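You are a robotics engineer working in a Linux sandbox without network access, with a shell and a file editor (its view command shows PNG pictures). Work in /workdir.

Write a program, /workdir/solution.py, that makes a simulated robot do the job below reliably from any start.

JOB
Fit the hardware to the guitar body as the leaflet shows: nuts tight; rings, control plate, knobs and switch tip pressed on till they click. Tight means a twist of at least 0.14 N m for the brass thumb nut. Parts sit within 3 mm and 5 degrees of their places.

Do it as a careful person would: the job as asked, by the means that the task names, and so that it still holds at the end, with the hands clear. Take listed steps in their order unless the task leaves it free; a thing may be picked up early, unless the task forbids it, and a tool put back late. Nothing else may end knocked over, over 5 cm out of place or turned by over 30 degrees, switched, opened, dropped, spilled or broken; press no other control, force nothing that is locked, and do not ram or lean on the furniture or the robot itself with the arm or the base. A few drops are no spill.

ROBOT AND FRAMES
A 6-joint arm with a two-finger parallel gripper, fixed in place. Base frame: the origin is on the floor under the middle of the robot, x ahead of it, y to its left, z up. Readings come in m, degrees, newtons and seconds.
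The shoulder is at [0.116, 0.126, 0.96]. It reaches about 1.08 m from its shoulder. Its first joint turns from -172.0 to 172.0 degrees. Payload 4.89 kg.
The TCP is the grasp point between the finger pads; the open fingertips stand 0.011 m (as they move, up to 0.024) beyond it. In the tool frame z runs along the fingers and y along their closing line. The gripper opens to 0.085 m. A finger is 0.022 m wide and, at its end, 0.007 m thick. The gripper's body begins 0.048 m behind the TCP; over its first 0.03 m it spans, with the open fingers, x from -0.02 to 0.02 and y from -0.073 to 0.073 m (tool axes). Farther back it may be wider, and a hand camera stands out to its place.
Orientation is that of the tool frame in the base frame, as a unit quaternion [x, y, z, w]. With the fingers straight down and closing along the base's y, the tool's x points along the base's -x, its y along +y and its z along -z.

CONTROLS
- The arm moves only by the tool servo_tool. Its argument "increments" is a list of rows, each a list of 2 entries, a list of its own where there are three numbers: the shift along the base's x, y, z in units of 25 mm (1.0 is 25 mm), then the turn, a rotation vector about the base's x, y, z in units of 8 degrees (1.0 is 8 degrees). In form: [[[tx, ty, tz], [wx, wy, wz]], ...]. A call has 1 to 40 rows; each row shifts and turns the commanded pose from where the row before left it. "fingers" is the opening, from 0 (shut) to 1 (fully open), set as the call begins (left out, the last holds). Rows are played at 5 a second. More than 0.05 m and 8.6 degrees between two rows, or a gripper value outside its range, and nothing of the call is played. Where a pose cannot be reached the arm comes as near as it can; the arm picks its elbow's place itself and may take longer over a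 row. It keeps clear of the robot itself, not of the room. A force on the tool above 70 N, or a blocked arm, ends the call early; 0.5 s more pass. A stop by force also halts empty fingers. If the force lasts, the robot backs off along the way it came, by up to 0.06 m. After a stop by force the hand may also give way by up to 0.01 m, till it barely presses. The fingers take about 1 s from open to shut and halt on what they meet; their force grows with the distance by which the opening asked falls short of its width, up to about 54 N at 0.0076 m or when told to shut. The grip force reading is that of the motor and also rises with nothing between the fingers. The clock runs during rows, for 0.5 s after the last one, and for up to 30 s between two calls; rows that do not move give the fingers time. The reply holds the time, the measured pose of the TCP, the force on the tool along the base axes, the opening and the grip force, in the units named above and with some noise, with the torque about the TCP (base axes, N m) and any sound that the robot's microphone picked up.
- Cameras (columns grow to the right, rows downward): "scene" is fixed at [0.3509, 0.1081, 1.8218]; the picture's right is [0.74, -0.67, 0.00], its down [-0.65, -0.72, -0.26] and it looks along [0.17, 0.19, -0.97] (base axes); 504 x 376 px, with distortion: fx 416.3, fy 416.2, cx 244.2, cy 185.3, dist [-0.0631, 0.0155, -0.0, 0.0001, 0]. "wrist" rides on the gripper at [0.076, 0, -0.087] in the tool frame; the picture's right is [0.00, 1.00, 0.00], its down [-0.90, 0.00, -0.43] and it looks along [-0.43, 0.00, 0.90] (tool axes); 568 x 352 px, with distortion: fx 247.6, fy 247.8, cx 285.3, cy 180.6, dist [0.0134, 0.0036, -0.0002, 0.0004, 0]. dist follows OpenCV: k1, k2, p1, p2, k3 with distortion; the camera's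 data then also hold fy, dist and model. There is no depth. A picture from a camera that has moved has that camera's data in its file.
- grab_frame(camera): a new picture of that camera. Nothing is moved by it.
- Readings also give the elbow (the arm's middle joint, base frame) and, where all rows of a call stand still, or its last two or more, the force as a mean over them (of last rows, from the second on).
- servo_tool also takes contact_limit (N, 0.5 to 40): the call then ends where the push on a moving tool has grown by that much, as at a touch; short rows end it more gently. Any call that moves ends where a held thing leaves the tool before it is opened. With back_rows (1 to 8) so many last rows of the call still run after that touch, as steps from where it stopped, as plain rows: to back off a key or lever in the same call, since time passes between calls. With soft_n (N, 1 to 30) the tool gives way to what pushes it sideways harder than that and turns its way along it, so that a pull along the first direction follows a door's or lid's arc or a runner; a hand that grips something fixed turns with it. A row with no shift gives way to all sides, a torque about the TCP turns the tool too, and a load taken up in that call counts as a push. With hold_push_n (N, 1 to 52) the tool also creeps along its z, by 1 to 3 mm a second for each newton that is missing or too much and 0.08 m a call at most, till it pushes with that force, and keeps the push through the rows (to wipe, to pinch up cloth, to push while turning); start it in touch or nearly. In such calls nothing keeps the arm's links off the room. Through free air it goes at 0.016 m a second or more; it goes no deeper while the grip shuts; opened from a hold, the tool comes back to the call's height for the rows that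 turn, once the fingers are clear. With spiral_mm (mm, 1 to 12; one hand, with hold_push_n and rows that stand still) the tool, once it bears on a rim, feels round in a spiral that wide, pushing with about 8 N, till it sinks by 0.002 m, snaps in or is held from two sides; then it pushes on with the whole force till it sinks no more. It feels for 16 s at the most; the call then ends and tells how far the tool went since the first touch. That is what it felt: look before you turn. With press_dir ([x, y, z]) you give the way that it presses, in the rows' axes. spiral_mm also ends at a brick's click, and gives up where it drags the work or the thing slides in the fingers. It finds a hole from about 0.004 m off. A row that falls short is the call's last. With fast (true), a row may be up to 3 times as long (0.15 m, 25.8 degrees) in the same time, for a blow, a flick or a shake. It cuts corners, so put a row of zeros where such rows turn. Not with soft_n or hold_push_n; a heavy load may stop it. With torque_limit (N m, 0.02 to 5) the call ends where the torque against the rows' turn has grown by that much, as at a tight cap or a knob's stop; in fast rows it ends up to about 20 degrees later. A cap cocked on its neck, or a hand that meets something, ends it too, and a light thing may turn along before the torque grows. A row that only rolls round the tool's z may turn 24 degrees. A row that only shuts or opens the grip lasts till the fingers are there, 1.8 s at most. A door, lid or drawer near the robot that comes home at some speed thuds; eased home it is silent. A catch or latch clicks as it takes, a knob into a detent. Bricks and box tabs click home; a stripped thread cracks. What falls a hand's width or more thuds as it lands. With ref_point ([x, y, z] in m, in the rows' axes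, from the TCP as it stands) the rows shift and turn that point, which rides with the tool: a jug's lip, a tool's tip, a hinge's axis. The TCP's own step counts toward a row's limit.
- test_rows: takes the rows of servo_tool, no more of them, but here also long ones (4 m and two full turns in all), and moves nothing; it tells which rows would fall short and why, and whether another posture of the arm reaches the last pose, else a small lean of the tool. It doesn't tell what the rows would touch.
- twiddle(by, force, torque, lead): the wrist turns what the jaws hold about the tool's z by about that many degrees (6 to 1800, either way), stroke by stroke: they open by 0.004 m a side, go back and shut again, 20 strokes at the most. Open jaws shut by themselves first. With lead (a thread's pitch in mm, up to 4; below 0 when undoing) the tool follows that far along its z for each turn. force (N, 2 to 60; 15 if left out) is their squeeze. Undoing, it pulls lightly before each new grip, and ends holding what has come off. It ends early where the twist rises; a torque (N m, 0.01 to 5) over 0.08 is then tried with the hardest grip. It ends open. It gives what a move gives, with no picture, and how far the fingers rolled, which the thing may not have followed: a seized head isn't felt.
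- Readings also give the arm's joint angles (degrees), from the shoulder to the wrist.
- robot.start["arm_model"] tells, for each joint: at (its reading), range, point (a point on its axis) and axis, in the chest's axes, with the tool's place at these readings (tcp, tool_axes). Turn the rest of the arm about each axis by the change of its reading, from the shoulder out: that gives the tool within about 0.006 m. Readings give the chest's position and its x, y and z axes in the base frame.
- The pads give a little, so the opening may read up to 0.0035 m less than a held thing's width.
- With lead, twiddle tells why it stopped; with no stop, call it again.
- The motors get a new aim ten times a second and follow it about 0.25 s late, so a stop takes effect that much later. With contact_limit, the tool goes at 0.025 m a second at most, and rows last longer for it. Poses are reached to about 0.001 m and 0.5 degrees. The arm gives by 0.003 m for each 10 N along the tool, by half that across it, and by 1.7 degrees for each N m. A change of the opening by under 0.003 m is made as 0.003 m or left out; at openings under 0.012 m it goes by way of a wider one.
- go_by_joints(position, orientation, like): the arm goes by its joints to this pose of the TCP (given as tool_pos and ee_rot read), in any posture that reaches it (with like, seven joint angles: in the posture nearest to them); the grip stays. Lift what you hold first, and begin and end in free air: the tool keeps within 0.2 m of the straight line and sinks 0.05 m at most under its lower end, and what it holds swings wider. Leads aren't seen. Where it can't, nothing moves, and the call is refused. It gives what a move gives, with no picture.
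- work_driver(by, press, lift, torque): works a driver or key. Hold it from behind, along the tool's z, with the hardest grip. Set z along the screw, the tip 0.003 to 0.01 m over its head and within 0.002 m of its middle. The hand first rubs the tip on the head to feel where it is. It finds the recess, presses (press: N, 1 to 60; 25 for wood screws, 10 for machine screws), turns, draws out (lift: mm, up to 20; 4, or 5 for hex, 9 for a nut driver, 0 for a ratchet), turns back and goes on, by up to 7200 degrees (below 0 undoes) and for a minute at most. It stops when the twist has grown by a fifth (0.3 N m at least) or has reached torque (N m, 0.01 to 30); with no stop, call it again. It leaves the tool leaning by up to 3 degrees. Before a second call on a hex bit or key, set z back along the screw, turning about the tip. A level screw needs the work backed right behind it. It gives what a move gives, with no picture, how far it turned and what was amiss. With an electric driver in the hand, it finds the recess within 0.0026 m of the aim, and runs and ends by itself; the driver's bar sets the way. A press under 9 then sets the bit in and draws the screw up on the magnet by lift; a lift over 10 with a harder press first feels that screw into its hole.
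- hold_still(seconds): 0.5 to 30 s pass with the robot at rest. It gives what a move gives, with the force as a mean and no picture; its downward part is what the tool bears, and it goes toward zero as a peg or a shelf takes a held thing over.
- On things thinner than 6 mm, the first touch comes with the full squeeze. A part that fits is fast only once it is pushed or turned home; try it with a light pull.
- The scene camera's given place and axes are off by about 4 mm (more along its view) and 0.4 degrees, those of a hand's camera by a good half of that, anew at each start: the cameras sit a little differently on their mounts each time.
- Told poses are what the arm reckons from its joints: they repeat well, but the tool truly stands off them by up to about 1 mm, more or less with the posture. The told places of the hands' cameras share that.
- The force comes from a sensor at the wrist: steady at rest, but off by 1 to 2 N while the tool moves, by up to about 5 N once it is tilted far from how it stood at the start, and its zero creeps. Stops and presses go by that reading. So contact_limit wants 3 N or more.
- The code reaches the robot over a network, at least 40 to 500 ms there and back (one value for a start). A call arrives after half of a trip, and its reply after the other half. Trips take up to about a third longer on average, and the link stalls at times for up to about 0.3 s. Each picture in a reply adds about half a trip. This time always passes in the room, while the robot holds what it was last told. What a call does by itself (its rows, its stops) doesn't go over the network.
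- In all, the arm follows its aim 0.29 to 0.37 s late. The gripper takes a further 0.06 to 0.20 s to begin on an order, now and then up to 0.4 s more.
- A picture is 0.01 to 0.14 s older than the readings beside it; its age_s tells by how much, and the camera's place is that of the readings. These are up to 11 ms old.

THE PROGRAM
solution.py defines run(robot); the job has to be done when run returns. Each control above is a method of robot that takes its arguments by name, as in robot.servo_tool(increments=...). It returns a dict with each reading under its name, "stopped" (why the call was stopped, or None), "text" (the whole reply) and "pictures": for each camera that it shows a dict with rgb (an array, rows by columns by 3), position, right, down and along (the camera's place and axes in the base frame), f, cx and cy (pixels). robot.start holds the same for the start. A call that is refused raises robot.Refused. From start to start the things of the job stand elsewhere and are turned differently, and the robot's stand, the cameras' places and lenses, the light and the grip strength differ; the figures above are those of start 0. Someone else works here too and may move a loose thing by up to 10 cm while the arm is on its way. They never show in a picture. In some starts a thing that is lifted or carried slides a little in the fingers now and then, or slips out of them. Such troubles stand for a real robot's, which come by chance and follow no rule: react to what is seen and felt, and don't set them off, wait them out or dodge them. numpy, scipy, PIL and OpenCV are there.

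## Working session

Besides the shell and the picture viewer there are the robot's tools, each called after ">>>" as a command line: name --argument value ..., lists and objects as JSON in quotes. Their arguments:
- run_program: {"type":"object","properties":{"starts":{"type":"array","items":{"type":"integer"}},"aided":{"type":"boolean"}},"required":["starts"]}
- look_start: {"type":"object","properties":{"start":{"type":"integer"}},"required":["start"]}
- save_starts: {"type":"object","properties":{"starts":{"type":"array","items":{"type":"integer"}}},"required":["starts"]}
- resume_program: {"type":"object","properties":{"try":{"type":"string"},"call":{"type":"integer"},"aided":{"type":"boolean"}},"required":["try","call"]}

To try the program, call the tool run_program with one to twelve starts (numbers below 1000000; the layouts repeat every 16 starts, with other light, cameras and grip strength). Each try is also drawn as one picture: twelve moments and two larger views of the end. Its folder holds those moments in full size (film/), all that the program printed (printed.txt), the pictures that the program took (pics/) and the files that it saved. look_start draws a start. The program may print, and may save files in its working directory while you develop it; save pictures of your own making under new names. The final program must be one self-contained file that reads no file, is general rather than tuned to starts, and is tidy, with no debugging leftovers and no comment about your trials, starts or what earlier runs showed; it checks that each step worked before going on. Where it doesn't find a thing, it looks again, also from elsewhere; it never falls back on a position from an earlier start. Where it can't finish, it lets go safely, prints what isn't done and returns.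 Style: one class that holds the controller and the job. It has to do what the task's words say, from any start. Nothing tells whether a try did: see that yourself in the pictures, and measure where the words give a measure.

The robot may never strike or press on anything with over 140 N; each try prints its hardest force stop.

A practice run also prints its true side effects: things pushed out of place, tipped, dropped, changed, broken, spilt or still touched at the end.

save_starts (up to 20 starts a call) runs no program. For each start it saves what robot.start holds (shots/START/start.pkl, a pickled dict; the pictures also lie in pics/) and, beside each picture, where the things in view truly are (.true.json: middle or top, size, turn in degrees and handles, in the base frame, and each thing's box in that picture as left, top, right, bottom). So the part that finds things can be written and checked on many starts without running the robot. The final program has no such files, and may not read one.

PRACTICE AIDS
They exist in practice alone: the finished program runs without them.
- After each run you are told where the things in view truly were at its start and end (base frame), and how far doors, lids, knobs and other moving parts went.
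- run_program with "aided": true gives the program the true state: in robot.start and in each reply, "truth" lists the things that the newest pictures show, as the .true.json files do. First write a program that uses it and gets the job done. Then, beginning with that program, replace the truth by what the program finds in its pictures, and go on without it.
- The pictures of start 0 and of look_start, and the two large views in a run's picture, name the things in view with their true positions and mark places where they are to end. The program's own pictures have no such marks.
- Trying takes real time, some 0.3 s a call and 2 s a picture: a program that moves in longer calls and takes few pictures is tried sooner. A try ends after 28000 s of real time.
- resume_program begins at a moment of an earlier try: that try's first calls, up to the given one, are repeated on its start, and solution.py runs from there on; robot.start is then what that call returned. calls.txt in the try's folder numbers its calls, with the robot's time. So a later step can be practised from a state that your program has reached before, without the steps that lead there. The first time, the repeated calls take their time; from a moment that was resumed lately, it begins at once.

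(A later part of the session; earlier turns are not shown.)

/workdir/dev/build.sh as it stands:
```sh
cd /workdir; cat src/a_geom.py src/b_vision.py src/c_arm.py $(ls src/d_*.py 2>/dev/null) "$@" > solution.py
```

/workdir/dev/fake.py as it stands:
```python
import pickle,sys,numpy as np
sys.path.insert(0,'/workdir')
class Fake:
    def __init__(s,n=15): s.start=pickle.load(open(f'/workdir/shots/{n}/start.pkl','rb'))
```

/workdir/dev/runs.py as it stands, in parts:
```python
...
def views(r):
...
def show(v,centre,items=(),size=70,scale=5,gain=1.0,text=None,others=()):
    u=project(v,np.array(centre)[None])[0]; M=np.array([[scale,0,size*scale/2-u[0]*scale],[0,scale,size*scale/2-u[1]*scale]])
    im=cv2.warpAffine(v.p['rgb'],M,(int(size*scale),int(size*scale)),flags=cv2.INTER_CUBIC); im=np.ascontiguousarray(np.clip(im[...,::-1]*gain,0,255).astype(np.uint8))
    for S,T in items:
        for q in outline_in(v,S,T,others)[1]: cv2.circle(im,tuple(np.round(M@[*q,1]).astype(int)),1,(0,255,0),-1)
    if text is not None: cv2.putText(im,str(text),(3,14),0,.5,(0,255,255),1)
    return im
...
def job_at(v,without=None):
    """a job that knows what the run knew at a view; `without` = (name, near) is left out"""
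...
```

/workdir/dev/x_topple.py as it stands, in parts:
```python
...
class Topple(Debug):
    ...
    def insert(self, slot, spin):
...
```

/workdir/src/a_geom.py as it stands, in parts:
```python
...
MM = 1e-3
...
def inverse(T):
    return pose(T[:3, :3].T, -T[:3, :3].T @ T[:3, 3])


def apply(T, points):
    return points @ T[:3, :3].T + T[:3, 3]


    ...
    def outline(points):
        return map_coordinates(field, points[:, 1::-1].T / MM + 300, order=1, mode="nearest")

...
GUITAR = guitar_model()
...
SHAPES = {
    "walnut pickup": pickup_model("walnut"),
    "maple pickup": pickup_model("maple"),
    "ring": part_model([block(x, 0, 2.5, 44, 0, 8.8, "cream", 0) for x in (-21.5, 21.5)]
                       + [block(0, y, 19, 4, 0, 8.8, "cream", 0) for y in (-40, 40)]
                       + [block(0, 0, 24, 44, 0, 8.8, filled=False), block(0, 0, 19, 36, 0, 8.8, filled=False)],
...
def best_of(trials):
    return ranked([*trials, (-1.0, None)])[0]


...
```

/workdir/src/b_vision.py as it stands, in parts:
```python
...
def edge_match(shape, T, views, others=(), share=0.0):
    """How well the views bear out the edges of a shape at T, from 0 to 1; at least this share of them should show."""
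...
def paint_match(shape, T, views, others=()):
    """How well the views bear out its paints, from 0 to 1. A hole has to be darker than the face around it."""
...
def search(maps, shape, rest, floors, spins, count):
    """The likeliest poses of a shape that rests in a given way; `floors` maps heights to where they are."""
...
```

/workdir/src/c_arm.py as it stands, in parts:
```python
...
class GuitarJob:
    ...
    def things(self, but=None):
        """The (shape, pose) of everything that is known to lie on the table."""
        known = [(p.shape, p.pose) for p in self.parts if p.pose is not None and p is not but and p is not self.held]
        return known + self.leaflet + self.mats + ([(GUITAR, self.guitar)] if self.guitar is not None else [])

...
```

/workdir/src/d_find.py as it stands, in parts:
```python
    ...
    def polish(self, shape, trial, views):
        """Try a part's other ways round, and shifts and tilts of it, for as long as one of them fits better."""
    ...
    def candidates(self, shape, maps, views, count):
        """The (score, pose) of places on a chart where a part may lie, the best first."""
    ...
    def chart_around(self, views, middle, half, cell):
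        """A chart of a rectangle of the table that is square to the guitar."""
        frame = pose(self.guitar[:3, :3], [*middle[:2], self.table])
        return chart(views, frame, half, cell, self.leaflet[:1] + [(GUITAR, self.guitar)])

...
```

```bash
cd /workdir && awk -F'[][ ]' '$2>=540 && $2<=720' runs/030_start9/log.txt | cut -c1-200 | head -120
```

```text
[544 t1207]    lower [-210.1, -62.3, 23.9] -> [-210.1, -62.8, -4.5] free F [-0.1, -0.2, 0.4]
[547 t1212]    picked w30.0 edges [0.75, 0.77] moved [-0.1, -0.1, -0.0] off [0.4, 0.0, -0.3, 0.0, 0.2, 0.0]
[547 t1212] insert control plate
[549 t1216]    inhand [-0.5, 0.5, 0.1] [-0.1, -0.6, 0.4] [0.71, 0.71, 0.65, 0.63, 0.62, 0.54, 0.49, 0.3, 0.17] w30.0 
[549 t1216]    guitar [0.3, -0.2, -0.0, -0.0, -0.0, 0.1] [0.76]
[551 t1218]    inhand [0.1, -0.1, 0.0] [0.0, -0.1, 0.1] [0.71, 0.71, 0.71, 0.63, 0.59, 0.56, 0.49, 0.29, 0.18] w30.0 
[551 t1218]    guitar [-0.2, 0.3, 0.0, 0.0, 0.0, 0.1] [0.69]
[561 t1233]    home_in 10 [-0.1, -0.4, -0.1] F [-0.0, -0.3, -0.4]
[563 t1237]    lower [0.4, 0.3, 2.2, 0.3, -0.0] -> [0.5, 0.2, -1.3, 0.6, 0.1] touch F [-0.0, -0.4, 2.0]
[564 t1241]    reply stopped in row 5: it sank and bears again, or is held from two sides; the commanded pose is now the measured o {'the tool went since the first touch': [-0.0012, 0.0004, -0.0065]} 
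[564 t1241]    push {'hold_push_n': 12, 'spiral_mm': 2, 'press_dir': [0, 0, -1]} [1.2, 0.6, -6.8, 3.5, -0.2] F [-1.8, 0.0, 7.7]
[568 t1245]    inhand [-0.2, -0.3, -0.3] [0.1, 1.3, -0.3] [0.7, 0.72, 0.72, 0.71, 0.37, 0.43, 0.58, 0.28, 0.24] w30.0 
[568 t1245]    guitar [-0.2, -0.1, 0.0, 0.0, 0.0, 0.1] [0.64]
[572 t1252]    lower [0.4, -1.1, 2.0, 0.2, -0.3] -> [0.4, -1.2, -4.3, 0.8, -0.3] touch F [-0.1, -0.0, 0.4]
[578 t1266]    guitar [-0.1, 0.1, 0.0, -0.0, 0.0, -0.4] [0.66]
[578 t1266] inspect control plate False 0.65 [0.1, 2.2, -3.9, 6.0, -1.4, 0.4]
[582 t1278]    guitar [0.5, 0.1, -0.0, -0.0, -0.0, 0.3] [0.68]
[582 t1278] inspect control plate False 0.75 [-0.6, 1.6, -5.1, 6.7, 0.0, -0.2]
[582 t1278] TROUBLE the control plate is not in its place
[584 t1282] ==== fill control plate
[588 t1290]    close control plate 0.69 [0.501, 0.501, 0.79] t7 2
[588 t1290] pick contro [0.501, 0.501, 0.79] t7 c11 w30+12 tilt 7/0 tip [0.0, 0.0, 7.6] 
[593 t1309]    lower [-68.0, -95.1, 56.5] -> [-69.1, -95.6, 28.1] free F [0.3, 0.4, 0.3]
[596 t1314]    picked w30.0 edges [0.75, 0.74] moved [0.5, -0.1, -0.0] off [0.4, 0.0, -0.1, 0.0, -0.2, 0.0]
[596 t1314] insert control plate
[598 t1316]    inhand [-1.8, 0.1, -0.1] [0.1, -0.5, 0.1] [0.64, 0.47, 0.42, 0.4, 0.31, 0.37, 0.56, 0.32, 0.17] w30.0 
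[598 t1316]    guitar [0.1, 0.1, 0.0, 0.0, 0.0, -0.0] [0.7]
[600 t1318]    inhand [-0.1, 0.1, -0.1] [0.1, -0.1, 0.0] [0.67, 0.67, 0.67, 0.66, 0.34, 0.61, 0.65, 0.34, 0.22] w30.0 
[600 t1318]    guitar [-0.2, -0.3, 0.0, 0.0, 0.0, -0.1] [0.56]
[608 t1330]    lower [0.2, 0.1, 2.2, -0.3, -0.2] -> [0.1, 0.1, 0.5, 0.1, -0.3] touch F [-0.0, 0.2, 0.9]
[609 t1338]    reply stopped in row 5: it sank and bears again, or is held from two sides; the commanded pose is now the measured o {'the tool went since the first touch': [-0.0017, 0.0002, -0.0054]} 
[609 t1338]    push {'hold_push_n': 12, 'spiral_mm': 2, 'press_dir': [0, 0, -1]} [0.9, 0.1, -5.3, 2.6, -0.2] F [-1.1, 0.2, 8.2]
[613 t1341]    inhand [-1.1, -0.1, -0.1] [0.1, 0.8, -0.0] [0.62, 0.46, 0.46, 0.42, 0.32, 0.5, 0.69, 0.27, 0.41] w30.0 
[613 t1341]    guitar [-0.0, -0.1, 0.0, -0.0, 0.0, -0.2] [0.64]
[617 t1349]    lower [-0.1, -1.1, 2.3, 0.1, 0.1] -> [0.6, -1.1, -2.7, 0.2, -0.1] touch F [0.4, -0.2, 1.1]
[618 t1364]    reply stopped in row 5: it sank and bears again, or is held from two sides; the commanded pose is now the measured o {'the tool went since the first touch': [-0.0017, 0.0021, -0.004]} t
[618 t1364]    push {'hold_push_n': 12, 'spiral_mm': 2, 'press_dir': [0, 0, -1]} [-0.0, -5.2, -6.7, -2.1, -0.0] F [-1.4, -1.3, 8.1]
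[622 t1368]    inhand [-0.1, -0.1, 0.4] [0.0, 4.6, -0.6] [0.52, 0.52, 0.39, 0.4, 0.28, 0.47, 0.69, 0.25, 0.24] w30.0 
[622 t1368]    guitar [0.0, 0.4, 0.0, -0.0, -0.0, -0.4] [0.57]
[629 t1378]    home_in 7 [0.3, -0.1, -0.1] F [-0.1, 0.3, -0.1]
[631 t1382]    lower [-0.3, 0.2, 1.9, -0.0, 0.2] -> [-0.2, 0.3, -1.2, 0.1, 0.1] touch F [-0.3, -0.0, 0.8]
[632 t1395]    reply stopped in row 5: it sank and bears again, or is held from two sides; the commanded pose is now the measured o {'the tool went since the first touch': [0.0004, -0.0032, -0.0051]} 
[632 t1395]    push {'hold_push_n': 12, 'spiral_mm': 2, 'press_dir': [0, 0, -1]} [2.0, 3.7, -6.5, 1.8, -0.3] F [-1.6, -0.5, 7.8]
[639 t1410]    guitar [-0.1, -1.6, -0.0, -0.0, 0.0, -0.3] [0.63]
[639 t1410] inspect control plate True 0.28 [-1.5, 1.3, -7.0, 2.7, 0.3, 2.5]
[643 t1420]    lower [-65.1, -94.5, 52.0] -> [-64.9, -94.7, 33.8] touch F [-0.3, 0.1, 0.0]
[644 t1423]    push {'hold_push_n': 25} [-65.1, -94.2, 33.2] F [-4.6, -2.4, 20.7]
[646 t1427]    push {'hold_push_n': 40} [-65.2, -94.3, 33.0] F [-6.5, -3.4, 37.2]
[648 t1430]    push {'hold_push_n': 52} [-65.3, -94.2, 32.9] F [-9.0, -5.3, 49.2]
[654 t1438]    reply stopped in row 3: the held thing left the tool; the commanded pose is now the measured one {} tcp [-65.3, -96.6, 48.4] w16.0 F [-0.1, -0.6, -0.1]
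[655 t1439] TROUBLE the control plate did not click home
[657 t1442] ==== fill control plate
[661 t1453]    guitar [-0.0, 0.2, 0.0, -0.0, 0.0, -0.0] [0.63]
[661 t1453] inspect control plate True 0.29 [-1.2, 1.9, -6.5, 3.2, 0.3, 2.4]
[669 t1469]    lower [-64.4, -94.6, 52.1] -> [-64.6, -94.6, 33.7] touch F [-0.1, 0.4, 1.6]
[670 t1472]    push {'hold_push_n': 25} [-64.7, -93.8, 33.4] F [-5.0, -2.0, 22.3]
[672 t1476]    push {'hold_push_n': 40} [-64.7, -94.1, 33.2] F [-9.5, -3.6, 38.5]
[674 t1480]    push {'hold_push_n': 52} [-64.8, -94.3, 32.9] F [-12.8, -6.0, 51.0]
[680 t1488] TROUBLE the control plate did not click home
[682 t1492] ==== fill control plate
[686 t1503]    guitar [0.1, 1.2, 0.0, -0.0, 0.0, -0.2] [0.64]
[686 t1503] inspect control plate True 0.30 [-1.2, 1.8, -6.6, 2.8, 0.2, 2.6]
[692 t1516]    lower [-64.4, -95.0, 51.4] -> [-64.4, -95.6, 33.7] touch F [-0.4, -0.4, 1.1]
[693 t1518]    push {'hold_push_n': 25} [-64.9, -94.3, 33.0] F [-4.5, -2.4, 21.8]
[695 t1522]    push {'hold_push_n': 40} [-65.1, -94.2, 32.9] F [-6.0, -3.8, 38.4]
[697 t1526]    push {'hold_push_n': 52} [-65.1, -93.9, 32.7] F [-8.3, -5.8, 50.4]
[703 t1533]    reply stopped in row 3: the held thing left the tool; the commanded pose is now the measured one {} tcp [-64.6, -96.8, 47.3] w14.8 F [0.3, -0.4, -0.4]
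[704 t1534] TROUBLE the control plate did not click home
[706 t1538] ==== fill control plate
[710 t1549]    guitar [0.4, 0.1, 0.0, -0.0, 0.0, -0.1] [0.61]
[710 t1549] inspect control plate True 0.28 [-0.8, 1.4, -7.0, 2.7, 0.1, 2.8]
[714 t1559]    lower [-64.7, -95.0, 51.3] -> [-64.6, -95.0, 33.8] touch F [-0.1, -0.3, 0.6]
[715 t1562]    push {'hold_push_n': 25} [-64.9, -94.6, 32.9] F [-4.7, -3.4, 21.6]
[717 t1566]    push {'hold_push_n': 40} [-65.2, -93.9, 33.2] F [-7.3, -5.7, 38.4]
[719 t1570]    push {'hold_push_n': 52} [-65.2, -93.8, 33.1] F [-8.9, -6.5, 50.7]
```

```bash
cd /workdir && cat dev/trace.py dev/runs.py dev/mkstate.py dev/ed.py; ls runs | tr '\n' ' '; du -sh runs; df -h . | tail -1
```

```text
"""contact sheet of a run's views around a base point: trace.py RUN x y z call..."""
import sys; sys.path.insert(0,'/workdir/dev')
from runs import *
V=views(sys.argv[1]); ims=[]
for c in map(int,sys.argv[2:]):
    c=min(V.calls,key=lambda k:abs(k-c)); im=np.ascontiguousarray(V[c].p['rgb'][...,::-1]); cv2.putText(im,str(c),(4,18),0,.6,(0,255,255),2); ims.append(im)
while len(ims)%2: ims.append(ims[0]*0)
cv2.imwrite('dev/a.png',np.vstack([np.hstack(ims[k:k+2]) for k in range(0,len(ims),2)]))
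import sys,pickle,glob,os; sys.path[:0]=['/workdir/dev','/workdir']
from lib import *
from solution import *
ALL=dict(SHAPES,guitar=GUITAR,mat=MAT,leaflet=LEAFLET)
def rundir(r): return sorted(glob.glob(f'/workdir/runs/*{r}*'))[-1]
def views(r):
    d=rundir(r); out={e['call']:e for e in pickle.load(open(d+'/views.pkl','rb'))}
    class D(dict):
        def __missing__(s,k):
            e=out[k]; told,f,m,lens=e['cam']
            p=dict(rgb=cv2.imdecode(e['jpg'],1),right=told[:3,0],down=told[:3,1],along=told[:3,2],position=told[:3,3],f=f[0],fy=f[1],cx=m[0],cy=m[1],dist=lens)
            v=make_view(p); v.pose=e['pose']; v.table=e['tone']; v.hand=[(bulk(hand_solids(e['opening'])),e['tool'])]
            v.e=e; v.p=p; v.things=[(ALL[n],T) for n,T in e['things'] if T is not None]; s[k]=v; return v
    D.calls=sorted(out); D.info=out; return D()
def show(v,centre,items=(),size=70,scale=5,gain=1.0,text=None,others=()):
    u=project(v,np.array(centre)[None])[0]; M=np.array([[scale,0,size*scale/2-u[0]*scale],[0,scale,size*scale/2-u[1]*scale]])
    im=cv2.warpAffine(v.p['rgb'],M,(int(size*scale),int(size*scale)),flags=cv2.INTER_CUBIC); im=np.ascontiguousarray(np.clip(im[...,::-1]*gain,0,255).astype(np.uint8))
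    for S,T in items:
        for q in outline_in(v,S,T,others)[1]: cv2.circle(im,tuple(np.round(M@[*q,1]).astype(int)),1,(0,255,0),-1)
    if text is not None: cv2.putText(im,str(text),(3,14),0,.5,(0,255,255),1)
    return im
def thing(v,name,near=None):
    c=[T for n,T in v.e['things'] if n==name]
    return c[0] if near is None else min(c,key=lambda T:length(T[:3,3]-near))

from fake import Fake
def job_at(v,without=None):
    """a job that knows what the run knew at a view; `without` = (name, near) is left out"""
    job=GuitarJob(Fake()); job.tone=v.e['tone']; job.mats=[]
    skip=thing(v,*without) if without and any(n==without[0] for n,_ in v.e['things']) else None
    for n,T in v.e['things']:
        if n=='guitar': job.guitar=T; job.table=T[2,3]-.04
        elif n=='mat': job.mats.append((MAT,T))
        elif n=='leaflet': job.stand_leaflet(T)
        elif T is not skip: [p for p in job.parts if p.name==n and p.pose is None][0].pose=T
    return job
def locates(r):
    """groups of calls that belong to one close look: (name, centre, calls)"""
    import re
    V=views(r); out=[]
    for l in open(rundir(r)+'/log.txt'):
        m=re.match(r"\[(\d+) t\d+\]    cand ([a-z ]+) \['(\S+) \[([^\]]*)\] t(\d+)",l)
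        if m:
            c=int(m[1]); calls=[]
            while c in V.info and 'locate' in V.info[c]['why'][-3:] and 'hunt' not in V.info[c]['why'] and len(calls)<3: calls.insert(0,c); c-=2
            if calls: out.append((m[2],np.array(eval(m[4])),calls,float(m[3]),int(m[5])))
    return V,out
"""mkstate.py RUN CALL > code that rebuilds the job as it stood at that view, for resume_program"""
import sys; sys.path.insert(0,'/workdir/dev')
from runs import *
from fake import Fake
e=views(sys.argv[1]).info[int(sys.argv[2])]; s=Fake().start
print("\n\nimport time\nSTATE =",dict(things=[(n,T.round(6).tolist()) for n,T in e['things']],tone=e['tone'].tolist(),mount=(inverse(e['cam'][0])@e['pose']).tolist(),camera=(inverse(e['tool'])@e['cam'][0]).tolist(),arm={k:np.array(v).tolist() for k,v in vars(GuitarJob(Fake()).arm).items()}))
print('''
def revive(cls, robot):
    job = cls.__new__(cls); job.robot, job.sounds = robot, ""; job.guitar = None; job.read(robot.start)
    job.arm = Record(**{k: np.array(v) for k, v in STATE["arm"].items()}); job.camera = np.array(STATE["camera"]); job.mount = Record(pose=np.array(STATE["mount"]))
    job.tone = np.float32(STATE["tone"]); job.mats = []; job.slots = [Record(**vars(s)) for s in SLOTS]
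    job.parts = [Record(name=s.name, shape=SHAPES[s.name], pose=None, seen=None, mistaken=[], staged=False, leaned=False, misses=0) for s in SLOTS]
    job.snags, job.held, job.grasp, job.width, job.sag, job.grasps, job.tare = [], None, None, 0.0, 0.0, {}, job.force
    for n, T in STATE["things"]:
        T = np.array(T)
        if n == "guitar": job.guitar = T; job.table = T[2, 3] - 0.04
        elif n == "mat": job.mats.append((MAT, T))
        elif n == "leaflet": job.stand_leaflet(T)
        else: p = [p for p in job.parts if p.name == n and p.pose is None][0]; p.pose, p.seen = T, apply(T, p.shape.centre)
    for s in job.slots:
        for p in job.loose():
            if not s.part and p.name == s.name and p.pose is not None and length(p.pose[:3, 3] - job.place_of(s, s.seat)[:3, 3]) < 0.007: s.part, s.done = p, True
    return job
''')
def edit(p, *pairs):
    p='/workdir/'+p; s=open(p).read()
    for a,b in pairs:
        if isinstance(a,tuple):
            i=s.index(a[0]); j=s.index(a[1],i) if a[1] else len(s); s=s[:i]+b+s[j:]
        else:
            assert a in s, a
            s=s.replace(a,b)
    open(p,'w').write(s)
002_start1 003_start0 004_start5 004_start6 005_start4 006_start8 007_start8 008_start8 009_start112 009_start113 009_start114 009_start115 009_start116 009_start117 009_start118 009_start119 010_start112 010_start121 010_start122 010_start123 010_start124 010_start125 010_start126 010_start127 011_start127 012_start127 013_start127 014_start127 015_start0 015_start2 015_start4 015_start6 016_start0 016_start1 017_start0 017_start1 018_start11 018_start3 018_start5 018_start9 019_start10 019_start2 019_start4 019_start6 019_start7 019_start8 020_start4 021_start4 022_start4 023_start12 023_start13 024_start13 025_start13 026_start14 026_start15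 026_start4 026_start6 027_start0 027_start3 028_start6 028_start8 029_start6 029_start8 030_start1 030_start11 030_start5 030_start9 031_start5 032_start5 033_start5 2.1G	runs
/dev/vda        252G  3.4G   78G   5% /
```

```bash
cd /workdir && for r in runs/01[789]* runs/02[36]* runs/027* runs/029* runs/030*; do [ -f $r/log.txt ] || continue; echo "--- $r"; awk '/insert control plate/{on=1} on&&/inhand|lower|push|inspect|TROUBLE/{print} /inspect control|TROUBLE/{on=0}' $r/log.txt | sed -E "s/ t[0-9]+\]/]/; s/\{'hold_push_n': 12, 'spiral_mm': 2, 'press_dir': \[0, 0, -1\]\}/SPIRAL/; s/\] \[0\.[0-9]+,.*w30.*/]/" | grep -v "the tool went" | cut -c1-130 | head -9; done 2>&1 | head -190
```

```text
--- runs/017_start0
[340]    inhand [0.0, -0.3, -0.0]
[342]    inhand [0.1, -0.0, 0.0]
[349]    lower [-0.5, 0.3, 2.0, 0.1, -0.0] -> [0.5, 0.2, -9.7, -0.0, -0.2] touch F [-0.2, -0.7, 0.6]
[355] inspect control plate True 0.56 [-1.1, -0.9, -9.5, 0.6, 0.4, -0.7]
--- runs/017_start1
[343]    inhand [0.5, 0.9, -0.1] [-0.0, -0.2, -0.1] [0.64, 0.62, 0.62, 0.37, 0.64, 0.61, 0.29, 0.15] w29.9
[345]    inhand [0.1, 0.1, -0.2] [0.0, 0.1, 0.1] [0.67, 0.68, 0.67, 0.61, 0.64, 0.68, 0.31, 0.19] w29.9
[352]    lower [-0.1, 0.5, 1.7, -0.2, -0.2] -> [-0.0, 0.8, -1.8, -0.2, -0.2] touch F [0.7, -0.4, 0.3]
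[353]    push SPIRAL [2.2, 1.8, -10.0, 0.1, 0.3] F [0.4, -0.2, 7.3]
[362] inspect control plate True 0.76 [0.5, -0.9, -9.6, 0.1, -0.9, 0.9]
--- runs/018_start11
[504]    inhand [1.2, 0.3, 0.1] [-0.0, 0.7, 0.0]
[506]    inhand [0.1, 0.0, -0.2] [-0.0, -0.1, -0.0]
[513]    lower [-0.4, 0.3, 2.4, -0.1, 0.4] -> [-0.1, 0.2, -10.0, 0.3, 0.2] free F [2.9, -1.6, 3.3]
[520] inspect control plate True 0.69 [0.0, -0.3, -9.9, 0.1, -0.5, 0.1]
--- runs/018_start3
[340]    inhand [-0.9, -0.4, -0.1] [0.0, -0.1, 0.1] [0.65, 0.63, 0.63, 0.42, 0.6, 0.6, 0.32, 0.18] w29.9
[342]    inhand [0.0, -0.0, -0.0] [0.0, 0.0, -0.1] [0.67, 0.67, 0.67, 0.67, 0.62, 0.62, 0.3, 0.18] w29.9
[349]    lower [0.3, -1.0, 2.1, -0.4, -0.2] -> [-0.7, -1.1, -9.1, -0.6, -0.1] free F [0.0, 3.1, 1.1]
[356] inspect control plate True 0.76 [0.2, -0.0, -10.0, -0.1, -0.6, -0.1]
--- runs/018_start5
[458]    inhand [-0.2, -0.8, 0.1]
[460]    inhand [-0.0, 0.0, 0.1]
[467]    lower [0.6, 0.6, 2.1, 0.2, -0.3] -> [0.9, 0.3, -0.4, -0.3, -0.4] touch F [-0.2, -0.1, 0.6]
[468]    push SPIRAL [-1.9, -0.9, -10.1, 0.2, 0.4] F [-0.1, -0.5, 7.4]
[475] inspect control plate True 0.79 [0.0, -0.5, -9.8, 0.1, -0.5, 0.0]
--- runs/018_start9
[388]    inhand [-1.9, 0.2, -0.2]
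[390]    inhand [-0.1, -0.0, -0.0]
[397]    lower [0.5, -0.9, 2.4, 0.2, 0.0] -> [0.7, -1.3, -1.6, 0.1, -0.0] touch F [-0.5, 1.1, 0.7]
[398]    push SPIRAL [0.9, -2.2, -9.8, -0.5, 0.1] F [-2.4, 0.0, 7.2]
[405] inspect control plate True 0.74 [0.1, 0.2, -9.5, 0.1, -0.8, -0.5]
--- runs/019_start10
[406]    inhand [-0.6, 0.4, 0.1] [-0.0, 0.2, 0.2] [0.68, 0.65, 0.65, 0.43, 0.59, 0.61, 0.3, 0.18] w29.9
[408]    inhand [-0.0, 0.0, -0.1] [0.0, 0.1, 0.0] [0.7, 0.7, 0.7, 0.65, 0.62, 0.66, 0.39, 0.23] w29.9
[415]    lower [0.4, -0.1, 1.6, -0.2, -0.1] -> [0.6, -0.1, -6.7, -0.3, 0.0] free F [-0.6, -0.5, 3.1]
[423] inspect control plate True 0.69 [-0.1, -0.2, -9.5, -0.1, -0.5, 0.1]
--- runs/019_start2
[562]    inhand [-1.1, -0.6, 0.0]
[564]    inhand [-0.1, 0.0, -0.1]
[570]    lower [-0.1, 0.4, 2.2, 0.2, 0.2] -> [-0.4, 0.5, -0.3, 0.4, 0.3] touch F [-0.1, 0.1, 1.3]
[571]    push SPIRAL [-0.9, -1.8, -7.3, -0.0, -0.6] F [0.7, 1.8, 7.7]
[578] inspect control plate True 0.73 [-0.4, -0.5, -10.0, 0.3, -0.4, 0.3]
--- runs/019_start4
[391]    inhand [-2.0, 0.6, -0.1] [-0.0, -0.5, 0.1]
[393]    inhand [-0.1, -0.0, 0.0]
[400]    lower [-0.1, 0.9, 2.4, 0.2, 0.3] -> [-0.0, 1.1, -0.6, 0.1, 0.2] touch F [0.0, -0.3, 1.1]
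[401]    push SPIRAL [1.6, 1.5, -5.7, 4.1, -0.0] F [-1.5, -0.7, 8.5]
[408] inspect control plate False 0.66 [0.7, 3.5, -3.8, 5.7, -1.5, 0.9]
[426]    inhand [0.2, 0.2, 0.3] [0.0, 9.4, -0.1] [0.45, 0.33, 0.39, 0.39, 0.3, 0.47, 0.21, 0.28] w29.6
[428]    inhand [-0.2, 0.0, 0.2] [0.0, -0.1, 0.0] [0.49, 0.51, 0.5, 0.49, 0.46, 0.43, 0.31, 0.18] w29.6
[435] TROUBLE the control plate has slipped out of the fingers
--- runs/019_start6
--- runs/019_start7
[363]    inhand [-0.2, 1.0, 0.0]
[365]    inhand [0.1, 0.1, -0.1]
[371]    lower [-0.1, -0.2, 1.8, -0.2, 0.1] -> [-0.4, -0.5, -0.1, -0.2, 0.1] touch F [0.7, 0.4, 1.0]
[372]    push SPIRAL [2.0, 0.7, -7.2, 0.5, 0.0] F [-0.6, 0.0, 7.6]
[379] inspect control plate True 0.72 [0.3, -0.5, -9.5, 0.0, -0.5, 0.2]
--- runs/019_start8
[377]    inhand [0.6, 1.1, 0.1] [-0.1, -0.2, -0.1]
[379]    inhand [0.1, 0.0, 0.0] [-0.0, -0.1, -0.1]
[386]    lower [-0.7, -0.3, 2.3, -0.0, -0.3] -> [-0.7, -0.2, -0.3, -0.0, -0.3] touch F [-0.3, 0.8, 0.9]
[387]    push SPIRAL [2.0, 0.6, -7.6, -0.2, -0.2] F [-1.9, 0.6, 7.5]
[394] inspect control plate True 0.62 [0.3, -0.5, -9.3, -0.2, -1.0, -0.1]
--- runs/023_start12
[328]    inhand [1.1, 0.6, 0.1] [-0.0, -0.1, 0.1] [0.71, 0.65, 0.68, 0.58, 0.49, 0.59, 0.45, 0.19] w29.9
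[330]    inhand [0.1, -0.0, 0.0] [-0.0, -0.1, -0.0] [0.71, 0.72, 0.72, 0.71, 0.67, 0.71, 0.29, 0.21] w29.9
[339]    lower [-0.1, 0.1, 2.1, 0.2, 0.2] -> [-0.1, 0.1, -7.9, 0.2, 0.2] free F [0.2, -0.3, 0.5]
[345] inspect control plate True 0.66 [0.3, 0.2, -9.5, -0.1, -1.4, 0.2]
--- runs/023_start13
[329]    inhand [0.8, 1.1, 0.1] [-0.0, 0.1, 0.1]
[331]    inhand [0.1, 0.0, -0.1]
[333] TROUBLE the guitar body has moved
[355]    inhand [0.7, 1.1, 0.1] [-0.0, -0.0, 0.3]
[357]    inhand [0.2, 0.1, -0.1]
[367]    lower [-0.1, -0.1, 2.1, -0.2, -0.0] -> [0.1, -0.3, -0.1, -0.2, -0.0] touch F [-0.2, 0.2, 1.5]
[368]    push SPIRAL [1.9, 0.7, -7.8, 0.1, 0.0] F [-1.1, -2.0, 7.2]
[375] inspect control plate True 0.78 [-0.0, -0.5, -9.9, -0.1, -0.8, 0.3]
--- runs/026_start14
[385]    inhand [-0.3, -0.2, -0.1] [-0.0, -0.0, 0.1]
[387]    inhand [-0.0, -0.1, -0.3]
[395]    lower [0.1, -0.4, 2.2, -0.1, -0.1] -> [-0.1, -0.3, -7.0, 0.1, -0.0] free F [-0.7, -0.5, 3.4]
[403] inspect control plate True 0.73 [0.2, 0.1, -9.7, 0.2, -1.0, -0.1]
--- runs/026_start15
[402]    inhand [1.6, 0.5, 0.1]
[404]    inhand [0.1, 0.0, -0.0]
[410]    lower [-0.0, -0.0, 2.3, 0.2, 0.1] -> [-0.2, -0.2, -0.0, -0.4, 0.2] touch F [0.2, -0.1, 0.9]
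[411]    push SPIRAL [-0.3, -3.2, -6.4, -5.2, -0.5] F [-0.6, -1.5, 8.6]
[415]    inhand [0.1, 0.1, 0.0]
[420]    lower [-0.3, 1.1, 1.6, -0.2, 0.0] -> [-0.3, 0.8, -3.0, -0.5, -0.0] touch F [-0.3, -0.1, 0.6]
[421]    push SPIRAL [0.7, 3.0, -8.0, 0.4, 0.1] F [-0.8, -1.4, 8.0]
[428] inspect control plate True 0.75 [-0.1, 1.0, -9.7, 0.2, -0.5, 0.1]
--- runs/026_start4
[345]    inhand [-2.1, 0.5, -0.1]
[347]    inhand [-0.1, 0.0, -0.0]
[356]    lower [-0.2, -0.0, 2.2, 0.1, -0.1] -> [0.4, -0.4, -1.2, 0.1, -0.1] touch F [-0.4, -0.0, 0.8]
[357]    push SPIRAL [1.1, -1.6, -7.6, -0.4, 0.1] F [-2.3, -0.6, 7.5]
[364] inspect control plate True 0.75 [-0.2, 0.5, -9.8, -0.1, -0.7, -0.6]
--- runs/026_start6
--- runs/027_start0
--- runs/027_start3
[631] TROUBLE the control plate has slipped out of the fingers
[653]    inhand [-3.7, -0.2, -8.4] [-0.1, 19.9, -0.2] [0.15, 0.12, 0.17, 0.17, 0.14, 0.13, 0.19, 0.16, 0.41] w29.9 
[655]    inhand [-0.1, -0.1, -0.2] [-0.0, -0.0, 0.1] [0.43, 0.46, 0.34, 0.26, 0.14, 0.23, 0.23, 0.21, 0.13] w29.9 
[655] TROUBLE the control plate has shifted too far in the fingers
[676]    inhand [-0.3, -0.2, -0.1] [0.0, -0.3, 0.2] [0.7, 0.7, 0.66, 0.66, 0.49, 0.49, 0.44, 0.26, 0.2] w29.9 
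[678]    inhand [0.1, 0.0, -0.2] [0.0, 0.1, 0.0] [0.71, 0.72, 0.72, 0.71, 0.43, 0.47, 0.45, 0.35, 0.25] w29.9 
[685]    lower [-0.2, 0.1, 2.4, 0.1, -0.1] -> [-0.6, -0.5, -6.0, 0.1, 0.0] free F [-1.1, 2.1, 2.6]
[694] inspect control plate True 0.80 [0.3, -0.3, -9.9, -0.1, -0.4, -0.1]
--- runs/029_start6
[155]    inhand [-1.0, -0.4, -0.1] [0.1, -0.2, 0.3] [0.62, 0.59, 0.53, 0.29, 0.18, 0.53, 0.5, 0.23, 0.21] w29.9 
[157]    inhand [-0.0, 0.1, -0.2] [0.1, 0.1, 0.1] [0.64, 0.65, 0.65, 0.64, 0.26, 0.57, 0.56, 0.31, 0.18] w29.9 
[161]    lower [0.1, 0.1, 1.8, 0.2, -0.3] -> [0.2, -0.6, -1.6, 0.2, -0.4] touch F [-0.8, 0.3, 1.4]
[162]    push SPIRAL [0.1, -0.7, -7.8, -0.3, 0.2] F [-2.4, 0.1, 6.9]
[169] inspect control plate True 0.77 [0.2, -0.0, -9.4, 0.1, 0.1, 0.2]
--- runs/029_start8
[156]    inhand [0.5, 1.1, 0.1] [-0.1, 0.6, -0.0]
[158]    inhand [0.8, -0.0, -0.1] [-0.1, -0.4, 0.0]
[170]    lower [0.2, -0.1, 2.0, 0.1, -0.2] -> [-0.4, 0.3, -7.1, 0.1, -0.2] free F [2.5, -2.0, 1.0]
[178] inspect control plate True 0.65 [0.2, -0.4, -9.2, -0.2, -1.0, 0.1]
--- runs/030_start1
[488] TROUBLE the control plate has slipped out of the fingers
[528]    inhand [0.2, 1.0, 0.0] [0.0, -0.2, 0.2] [0.68, 0.69, 0.69, 0.63, 0.28, 0.58, 0.67, 0.38, 0.2] w29.9 
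[530]    inhand [0.1, 0.0, 0.1] [0.1, -0.1, -0.0] [0.7, 0.7, 0.7, 0.7, 0.32, 0.65, 0.68, 0.3, 0.19] w29.9 
[536]    lower [-0.1, 0.0, 1.8, 0.3, 0.1] -> [0.6, -0.3, -7.3, 0.1, 0.0] free F [-0.9, 0.0, 1.9]
[542] inspect control plate True 0.74 [0.8, -0.9, -9.3, 0.1, -0.9, 0.0]
--- runs/030_start11
--- runs/030_start5
[574] TROUBLE the control plate has slipped out of the fingers
[594]    inhand [-0.6, -0.8, -0.0] [-0.0, 0.1, 0.0]
[596]    inhand [-0.2, -0.0, 0.0] [-0.0, -0.0, 0.0]
[600]    lower [0.6, 0.1, 1.5, 0.3, -0.0] -> [0.4, 0.1, -0.9, 0.3, -0.0] touch F [-0.3, 0.0, 0.7]
[601]    push SPIRAL [0.8, -0.4, -6.6, -0.1, -0.0] F [0.4, 1.2, 7.3]
[608] inspect control plate False 0.10 [-0.1, 0.2, -6.1, 0.2, 0.4, 0.5]
--- runs/030_start9
[529] TROUBLE the control plate has slipped out of the fingers
[549]    inhand [-0.5, 0.5, 0.1] [-0.1, -0.6, 0.4]
[551]    inhand [0.1, -0.1, 0.0]
[563]    lower [0.4, 0.3, 2.2, 0.3, -0.0] -> [0.5, 0.2, -1.3, 0.6, 0.1] touch F [-0.0, -0.4, 2.0]
[564]    push SPIRAL [1.2, 0.6, -6.8, 3.5, -0.2] F [-1.8, 0.0, 7.7]
[568]    inhand [-0.2, -0.3, -0.3]
[572]    lower [0.4, -1.1, 2.0, 0.2, -0.3] -> [0.4, -1.2, -4.3, 0.8, -0.3] touch F [-0.1, -0.0, 0.4]
[578] inspect control plate False 0.65 [0.1, 2.2, -3.9, 6.0, -1.4, 0.4]
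[598]    inhand [-1.8, 0.1, -0.1]
```

```bash
cd /workdir && python3 - <<'E'
import glob,re,collections
S=collections.defaultdict(list)
for f in sorted(glob.glob('runs/02[3679]*/log.txt')+glob.glob('runs/030*/log.txt')+glob.glob('runs/028*/log.txt')):
    name=None; cur=''
    for l in open(f):
        m=re.search(r'\] insert (.*)',l)
        if m: name=m[1]; cur=''; continue
        if not name: continue
        if '   lower' in l: cur+='L'
        if 'spiral_mm' in l:
            v=eval(re.search(r'\} (\[.*?\])',l)[1]); cur+='S' if max(abs(v[3]),abs(v[4]))<2 else 'T'
        if 'inspect' in l: cur+='+' if 'True' in l else '-'; S[name].append(cur); name=None
        elif 'TROUBLE' in l:
            if cur: S[name].append(cur+'!')
            name=None
for n,v in S.items(): print(n,collections.Counter(v))
E
grep -A12 "control plate" shots/0/*.true.json 2>/dev/null | head -30; ls shots/0 shots/0/pics 2>/dev/null | head
```

```text
walnut pickup Counter({'L+': 11})
maple pickup Counter({'L+': 9, 'LS!': 1, 'LS+': 1})
ring Counter({'L+': 18})
tailpiece Counter({'L+': 9, 'LS+': 2})
bridge Counter({'L+': 11, 'LS-': 1, 'LSLS-': 1, 'LS+': 1})
nut Counter({'L+': 17, 'LS+': 2, 'LS-': 1})
control plate Counter({'L+': 7, 'LS+': 3, 'LTLS+': 1, 'LS-': 1, 'LTL-': 1, 'LTLTLS+': 1})
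switch tip Counter({'L+': 5, 'LS+': 2})
knob Counter({'L+': 9, 'LS+': 5})
shots/0:
pics
start.pkl

shots/0/pics:
000_scene.json
000_scene.png
000_scene.true.json
000_wrist.json
000_wrist.png
```

```bash
cd /workdir && python3 - <<'E'
import glob,re,collections
S=collections.defaultdict(list)
for f in sorted(glob.glob('runs/02[3679]*/log.txt')+glob.glob('runs/030*/log.txt')+glob.glob('runs/028*/log.txt')+glob.glob('runs/01[89]*/log.txt')):
    for l in open(f):
        m=re.search(r'\[(\d+).*inspect (.*) (True|False) (\S+) (\[.*\])',l)
        if m: S[m[2],m[3]].append((float(m[4]),f[5:-8],m[1]))
for k in sorted(S):
    v=sorted(S[k]); print(k,len(v),[x for x in v[:5]] if k[1]=='True' else [x[0] for x in v], 'median',v[len(v)//2][0])
E
```

```text
('bridge', 'False') 10 [0.03, 0.03, 0.03, 0.04, 0.04, 0.05, 0.31, 0.32, 0.33, 0.35] median 0.05
('bridge', 'True') 33 [(0.51, '019_start8', '266'), (0.51, '029_start8', '101'), (0.54, '019_start8', '577'), (0.55, '029_start6', '105'), (0.57, '026_start6', '385')] median 0.65
('control plate', 'False') 5 [0.1, 0.65, 0.66, 0.73, 0.75] median 0.66
('control plate', 'True') 45 [(0.28, '030_start9', '639'), (0.28, '030_start9', '710'), (0.29, '030_start9', '661'), (0.29, '030_start9', '732'), (0.29, '030_start9', '775')] median 0.69
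('knob', 'False') 2 [0.02, 0.03] median 0.03
('knob', 'True') 52 [(0.52, '018_start11', '681'), (0.54, '026_start15', '619'), (0.55, '019_start8', '577'), (0.57, '018_start9', '585'), (0.58, '023_start12', '519')] median 0.7
('maple pickup', 'False') 4 [0.05, 0.05, 0.12, 0.13] median 0.12
('maple pickup', 'True') 34 [(0.46, '026_start15', '619'), (0.47, '019_start8', '577'), (0.48, '026_start15', '86'), (0.49, '026_start6', '128'), (0.5, '018_start3', '513')] median 0.59
('nut', 'False') 6 [0.02, 0.03, 0.04, 0.05, 0.45, 0.45] median 0.05
('nut', 'True') 93 [(0.34, '019_start8', '577'), (0.35, '026_start15', '619'), (0.38, '018_start11', '681'), (0.38, '018_start9', '585'), (0.39, '026_start14', '601')] median 0.59
('ring', 'False') 10 [0.08, 0.08, 0.08, 0.09, 0.1, 0.1, 0.1, 0.12, 0.12, 0.13] median 0.1
('ring', 'True') 66 [(0.67, '026_start15', '619'), (0.76, '018_start11', '681'), (0.78, '019_start8', '577'), (0.78, '026_start15', '619'), (0.79, '018_start3', '513')] median 0.88
('switch tip', 'True') 26 [(0.41, '026_start15', '619'), (0.44, '018_start11', '681'), (0.46, '019_start8', '577'), (0.48, '018_start9', '585'), (0.51, '023_start12', '519')] median 0.56
('tailpiece', 'False') 2 [0.13, 0.14] median 0.14
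('tailpiece', 'True') 35 [(0.4, '026_start15', '619'), (0.44, '018_start11', '681'), (0.44, '019_start8', '577'), (0.51, '019_start10', '591'), (0.51, '023_start13', '550')] median 0.64
('walnut pickup', 'True') 34 [(0.56, '026_start15', '59'), (0.56, '026_start15', '619'), (0.59, '018_start11', '681'), (0.59, '030_start11', '85'), (0.6, '019_start6', '61')] median 0.71
```

```bash
cd /workdir && awk -F'[][ ]' '$2>=405 && $2<=600' runs/030_start11/log.txt | cut -c1-210 | head -70; python3 dev/trace.py 030_start11 437 439 443 447 451 455
```

```text
[405 t879] ==== fill nut
[409 t886]    guitar [0.3, 0.1, -0.0, -0.0, -0.0, -0.1] [0.68]
[409 t886] inspect nut True 0.62 [-0.0, -0.3, 19.7, -0.9, -0.0, 0.0]
[409 t886] done  cpu 0
[409 t886] ==== fill nut
[413 t896]    close nut 0.08 [0.563, 0.836, 0.746] t0 2
[413 t896] HUNT nut 0
[417 t910]    cand nut ['0.57 [0.574, 0.84, 0.746] t0', '-0.00 [0.42, 0.748, 0.761] t34']
[421 t925]    close nut 0.62 [0.574, 0.84, 0.746] t0 2
[421 t925] pick nut [0.574, 0.84, 0.746] t0 c26 w19+12 tilt 25/25 tip [8.9, 0.0, 6.7] 
[427 t942]    lower [-352.8, 192.6, 18.5] -> [-351.7, 192.3, -9.7] free F [0.1, 0.3, -0.4]
[430 t947]    picked w18.5 edges [0.6, 0.63] moved [-0.2, -0.0, 0.0] off [0.6, 0.0, -0.0, 0.0, -0.5, -0.0]
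[430 t947] insert nut
[431 t952] DROP nut [-175.4, 82.5, 46.0] row 18 of 27
[433 t955] TROUBLE the nut has slipped out of the fingers
[435 t958] ==== fill nut
[435 t958] HUNT nut 0
[439 t966]    cand nut ['0.18 [0.598, 0.614, 0.746] t0', '0.13 [0.594, 0.61, 0.749] t89']
[443 t982]    cand nut ['0.24 [0.574, 0.486, 0.789] t89', '0.14 [0.597, 0.61, 0.746] t0']
[449 t1006]    close nut 0.07 [0.587, 0.532, 0.789] t90 3
[449 t1006] HUNT nut 1
[453 t1021]    cand nut ['0.13 [0.628, 0.482, 0.802] t89', '0.12 [0.642, 0.497, 0.802] t89']
[457 t1037]    cand nut ['0.11 [0.638, 0.497, 0.802] t90', '0.11 [0.632, 0.488, 0.802] t89']
[461 t1052]    cand nut ['0.27 [0.56, 0.491, 0.786] t0', '0.18 [0.599, 0.611, 0.746] t36']
[465 t1066]    close nut 0.08 [0.548, 0.45, 0.777] t89 2
[465 t1066] HUNT nut 2
[469 t1082]    cand nut ['0.11 [0.649, 0.505, 0.802] t89', '0.11 [0.635, 0.49, 0.802] t89']
[473 t1104]    cand nut ['0.13 [0.646, 0.502, 0.802] t90', '0.13 [0.627, 0.483, 0.802] t89']
[477 t1123]    cand nut ['0.24 [0.597, 0.611, 0.749] t90', '0.17 [0.655, 0.515, 0.802] t90']
[483 t1137]    close nut 0.27 [0.598, 0.611, 0.749] t89 3
[489 t1163]    close nut 0.28 [0.598, 0.611, 0.749] t90 3
[489 t1163] SHOVE nut [0.598, 0.611, 0.749] t90
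[491 t1186]    lower [-188.3, 28.3, 17.4] -> [-189.6, 28.7, -6.2] free F [0.0, 0.2, 0.2]
[492 t1189]    lower [-189.6, 28.7, -6.2] -> [-194.6, 69.0, -7.3] free F [-0.4, 0.1, -0.5]
[493 t1191] staged  cpu 78
[493 t1191] ==== fill nut
[499 t1207]    close nut 0.14 [0.604, 0.619, 0.749] t80 3
[499 t1207] HUNT nut 0
[503 t1220]    cand nut ['0.31 [0.586, 0.485, 0.789] t89', '0.26 [0.585, 0.484, 0.786] t179']
[509 t1243]    close nut 0.06 [0.599, 0.496, 0.786] t0 3
[509 t1243] HUNT nut 1
[513 t1257]    cand nut ['0.09 [0.648, 0.503, 0.802] t89', '0.09 [0.642, 0.497, 0.802] t90']
[517 t1273]    cand nut ['0.17 [0.643, 0.502, 0.803] t106', '0.13 [0.626, 0.482, 0.802] t89']
[521 t1288]    cand nut ['0.30 [0.56, 0.491, 0.786] t0', '0.17 [0.562, 0.49, 0.788] t152']
[525 t1303]    cand nut ['0.07 [0.6, 0.402, 0.789] t89', '0.06 [0.754, 0.358, 0.774] t0']
[529 t1316]    cand nut ['0.08 [0.935, 0.513, 0.774] t0', '0.07 [1.069, 0.446, 0.746] t0']
[533 t1331]    cand nut ['0.04 [0.399, 0.732, 0.758] t89', '0.04 [0.452, 0.613, 0.774] t0']
[537 t1346]    cand nut ['0.04 [0.463, 0.627, 0.774] t0', '0.04 [0.579, 0.671, 0.755] t0']
[541 t1361]    cand nut ['0.05 [0.895, 0.077, 0.746] t0', '0.04 [0.797, 0.131, 0.758] t90']
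[545 t1370]    cand nut ['0.15 [1.192, 0.318, 0.746] t0', '0.12 [1.184, 0.326, 0.746] t0']
[549 t1386]    cand nut ['0.09 [0.388, 0.742, 0.755] t0', '0.05 [0.129, 0.723, 0.749] t90']
[553 t1394]    cand nut ['0.08 [0.427, 0.756, 0.75] t111', '0.03 [0.425, 0.758, 0.746] t0']
[557 t1408]    cand nut ['0.05 [0.897, 0.074, 0.746] t0', '0.05 [0.958, -0.106, 0.746] t0']
[561 t1414]    cand nut ['0.21 [1.192, 0.319, 0.746] t0', '0.17 [1.186, 0.325, 0.746] t0']
[565 t1420]    close nut 0.20 [1.193, 0.318, 0.749] t90 2
[571 t1429]    close nut 0.18 [1.193, 0.319, 0.749] t90 3
[571 t1429] SHOVE nut [1.193, 0.319, 0.749] t90
[571 t1429] TROUBLE no way to get hold of the nut
[573 t1437] ==== fill nut
[579 t1444]    close nut 0.20 [1.222, 0.346, 0.749] t90 3
[579 t1444] s = super().look_closely(part, bearing)
[579 t1444] end t1444 cpu 294
```

View /workdir/dev/a.png

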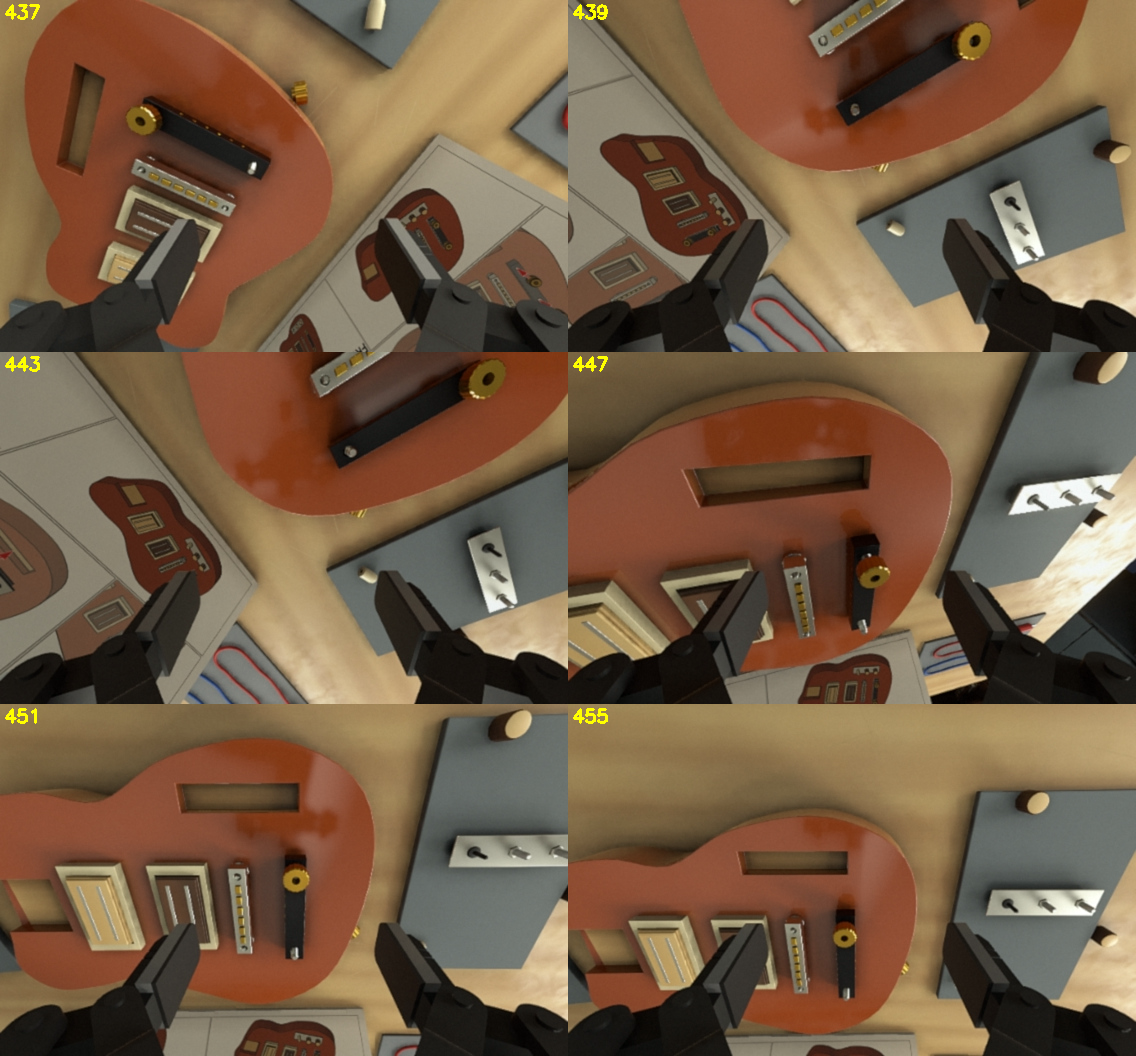

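```bash
cd /workdir && bash dev/build.sh && cat > dev/t9.py <<'E'
import sys; sys.path.insert(0,'/workdir/dev')
from runs import *
import time
V=views('030_start11'); ims=[]
for calls,c in (([479,481,483],[0.598,0.611,0.749]),([485,487,489],[0.598,0.611,0.749]),([495,497,499],[0.606,0.617,0.749])):
    vs=[V[k] for k in calls]; job=job_at(vs[-1],('nut',np.array(c)))
    print([ (n,T[:3,3].round(3)) for n,T in vs[-1].e['things'] if n=='nut'])
    S=SHAPES['nut']; c=np.array(c)
    maps=job.chart_around(vs,c,(0.04,0.04),MM); tr=[job.polish(S,t,vs) for t in job.candidates(S,maps,vs,1)[:2]]
    v,T=best_of(tr); print(v,apply(T,S.centre),T[:3,2],edge_match(S,T,vs,job.things()),paint_match(S,T,vs,job.things()),'body',apply(inverse(job.guitar),apply(T,S.centre)),job.guitar[:3,:3].T@T[:3,2], GUITAR.outline(apply(inverse(job.guitar)@T,S.skin)).min())
    ims.append(np.hstack([show(u,c,[(S,T)],size=70,scale=5,others=job.things()) for u in vs]))
cv2.imwrite('dev/a.png',np.vstack(ims))
E
python3 dev/t9.py
```

```text
[('nut', array([0.597, 0.604, 0.749])), ('nut', array([0.579, 0.502, 0.794]))]
0.1937251190893347 [0.59813967 0.61065779 0.74606941] [-8.98550519e-07 -3.37438730e-07  1.00000000e+00] 0.3858486239139292 0.3594434984390631 body [-0.17344144  0.04922392 -0.03356887] [-0.00146575 -0.00160001  0.99999765] -0.0015473826
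[('nut', array([0.598, 0.604, 0.749])), ('nut', array([0.579, 0.502, 0.794]))]
0.16028308445754466 [0.59785013 0.6105501  0.74603944] [ 2.58811431e-06 -9.68405979e-06  1.00000000e+00] 0.3074016959808012 0.3714124923616399 body [-0.1735697   0.04894296 -0.03359948] [-0.00145667 -0.00160415  0.99999765] -0.0014190818
[('nut', array([0.622, 0.636, 0.749])), ('nut', array([0.579, 0.502, 0.794]))]
0.1366625600052605 [0.6041123  0.61998451 0.7487685 ] [-8.79440369e-01  4.76009072e-01 -3.30255382e-06] 0.27666163868924243 0.4162605077722042 body [-0.17582782  0.06003551 -0.03085598] [-0.95816288 -0.28621742 -0.00186506] 0.005408051
```

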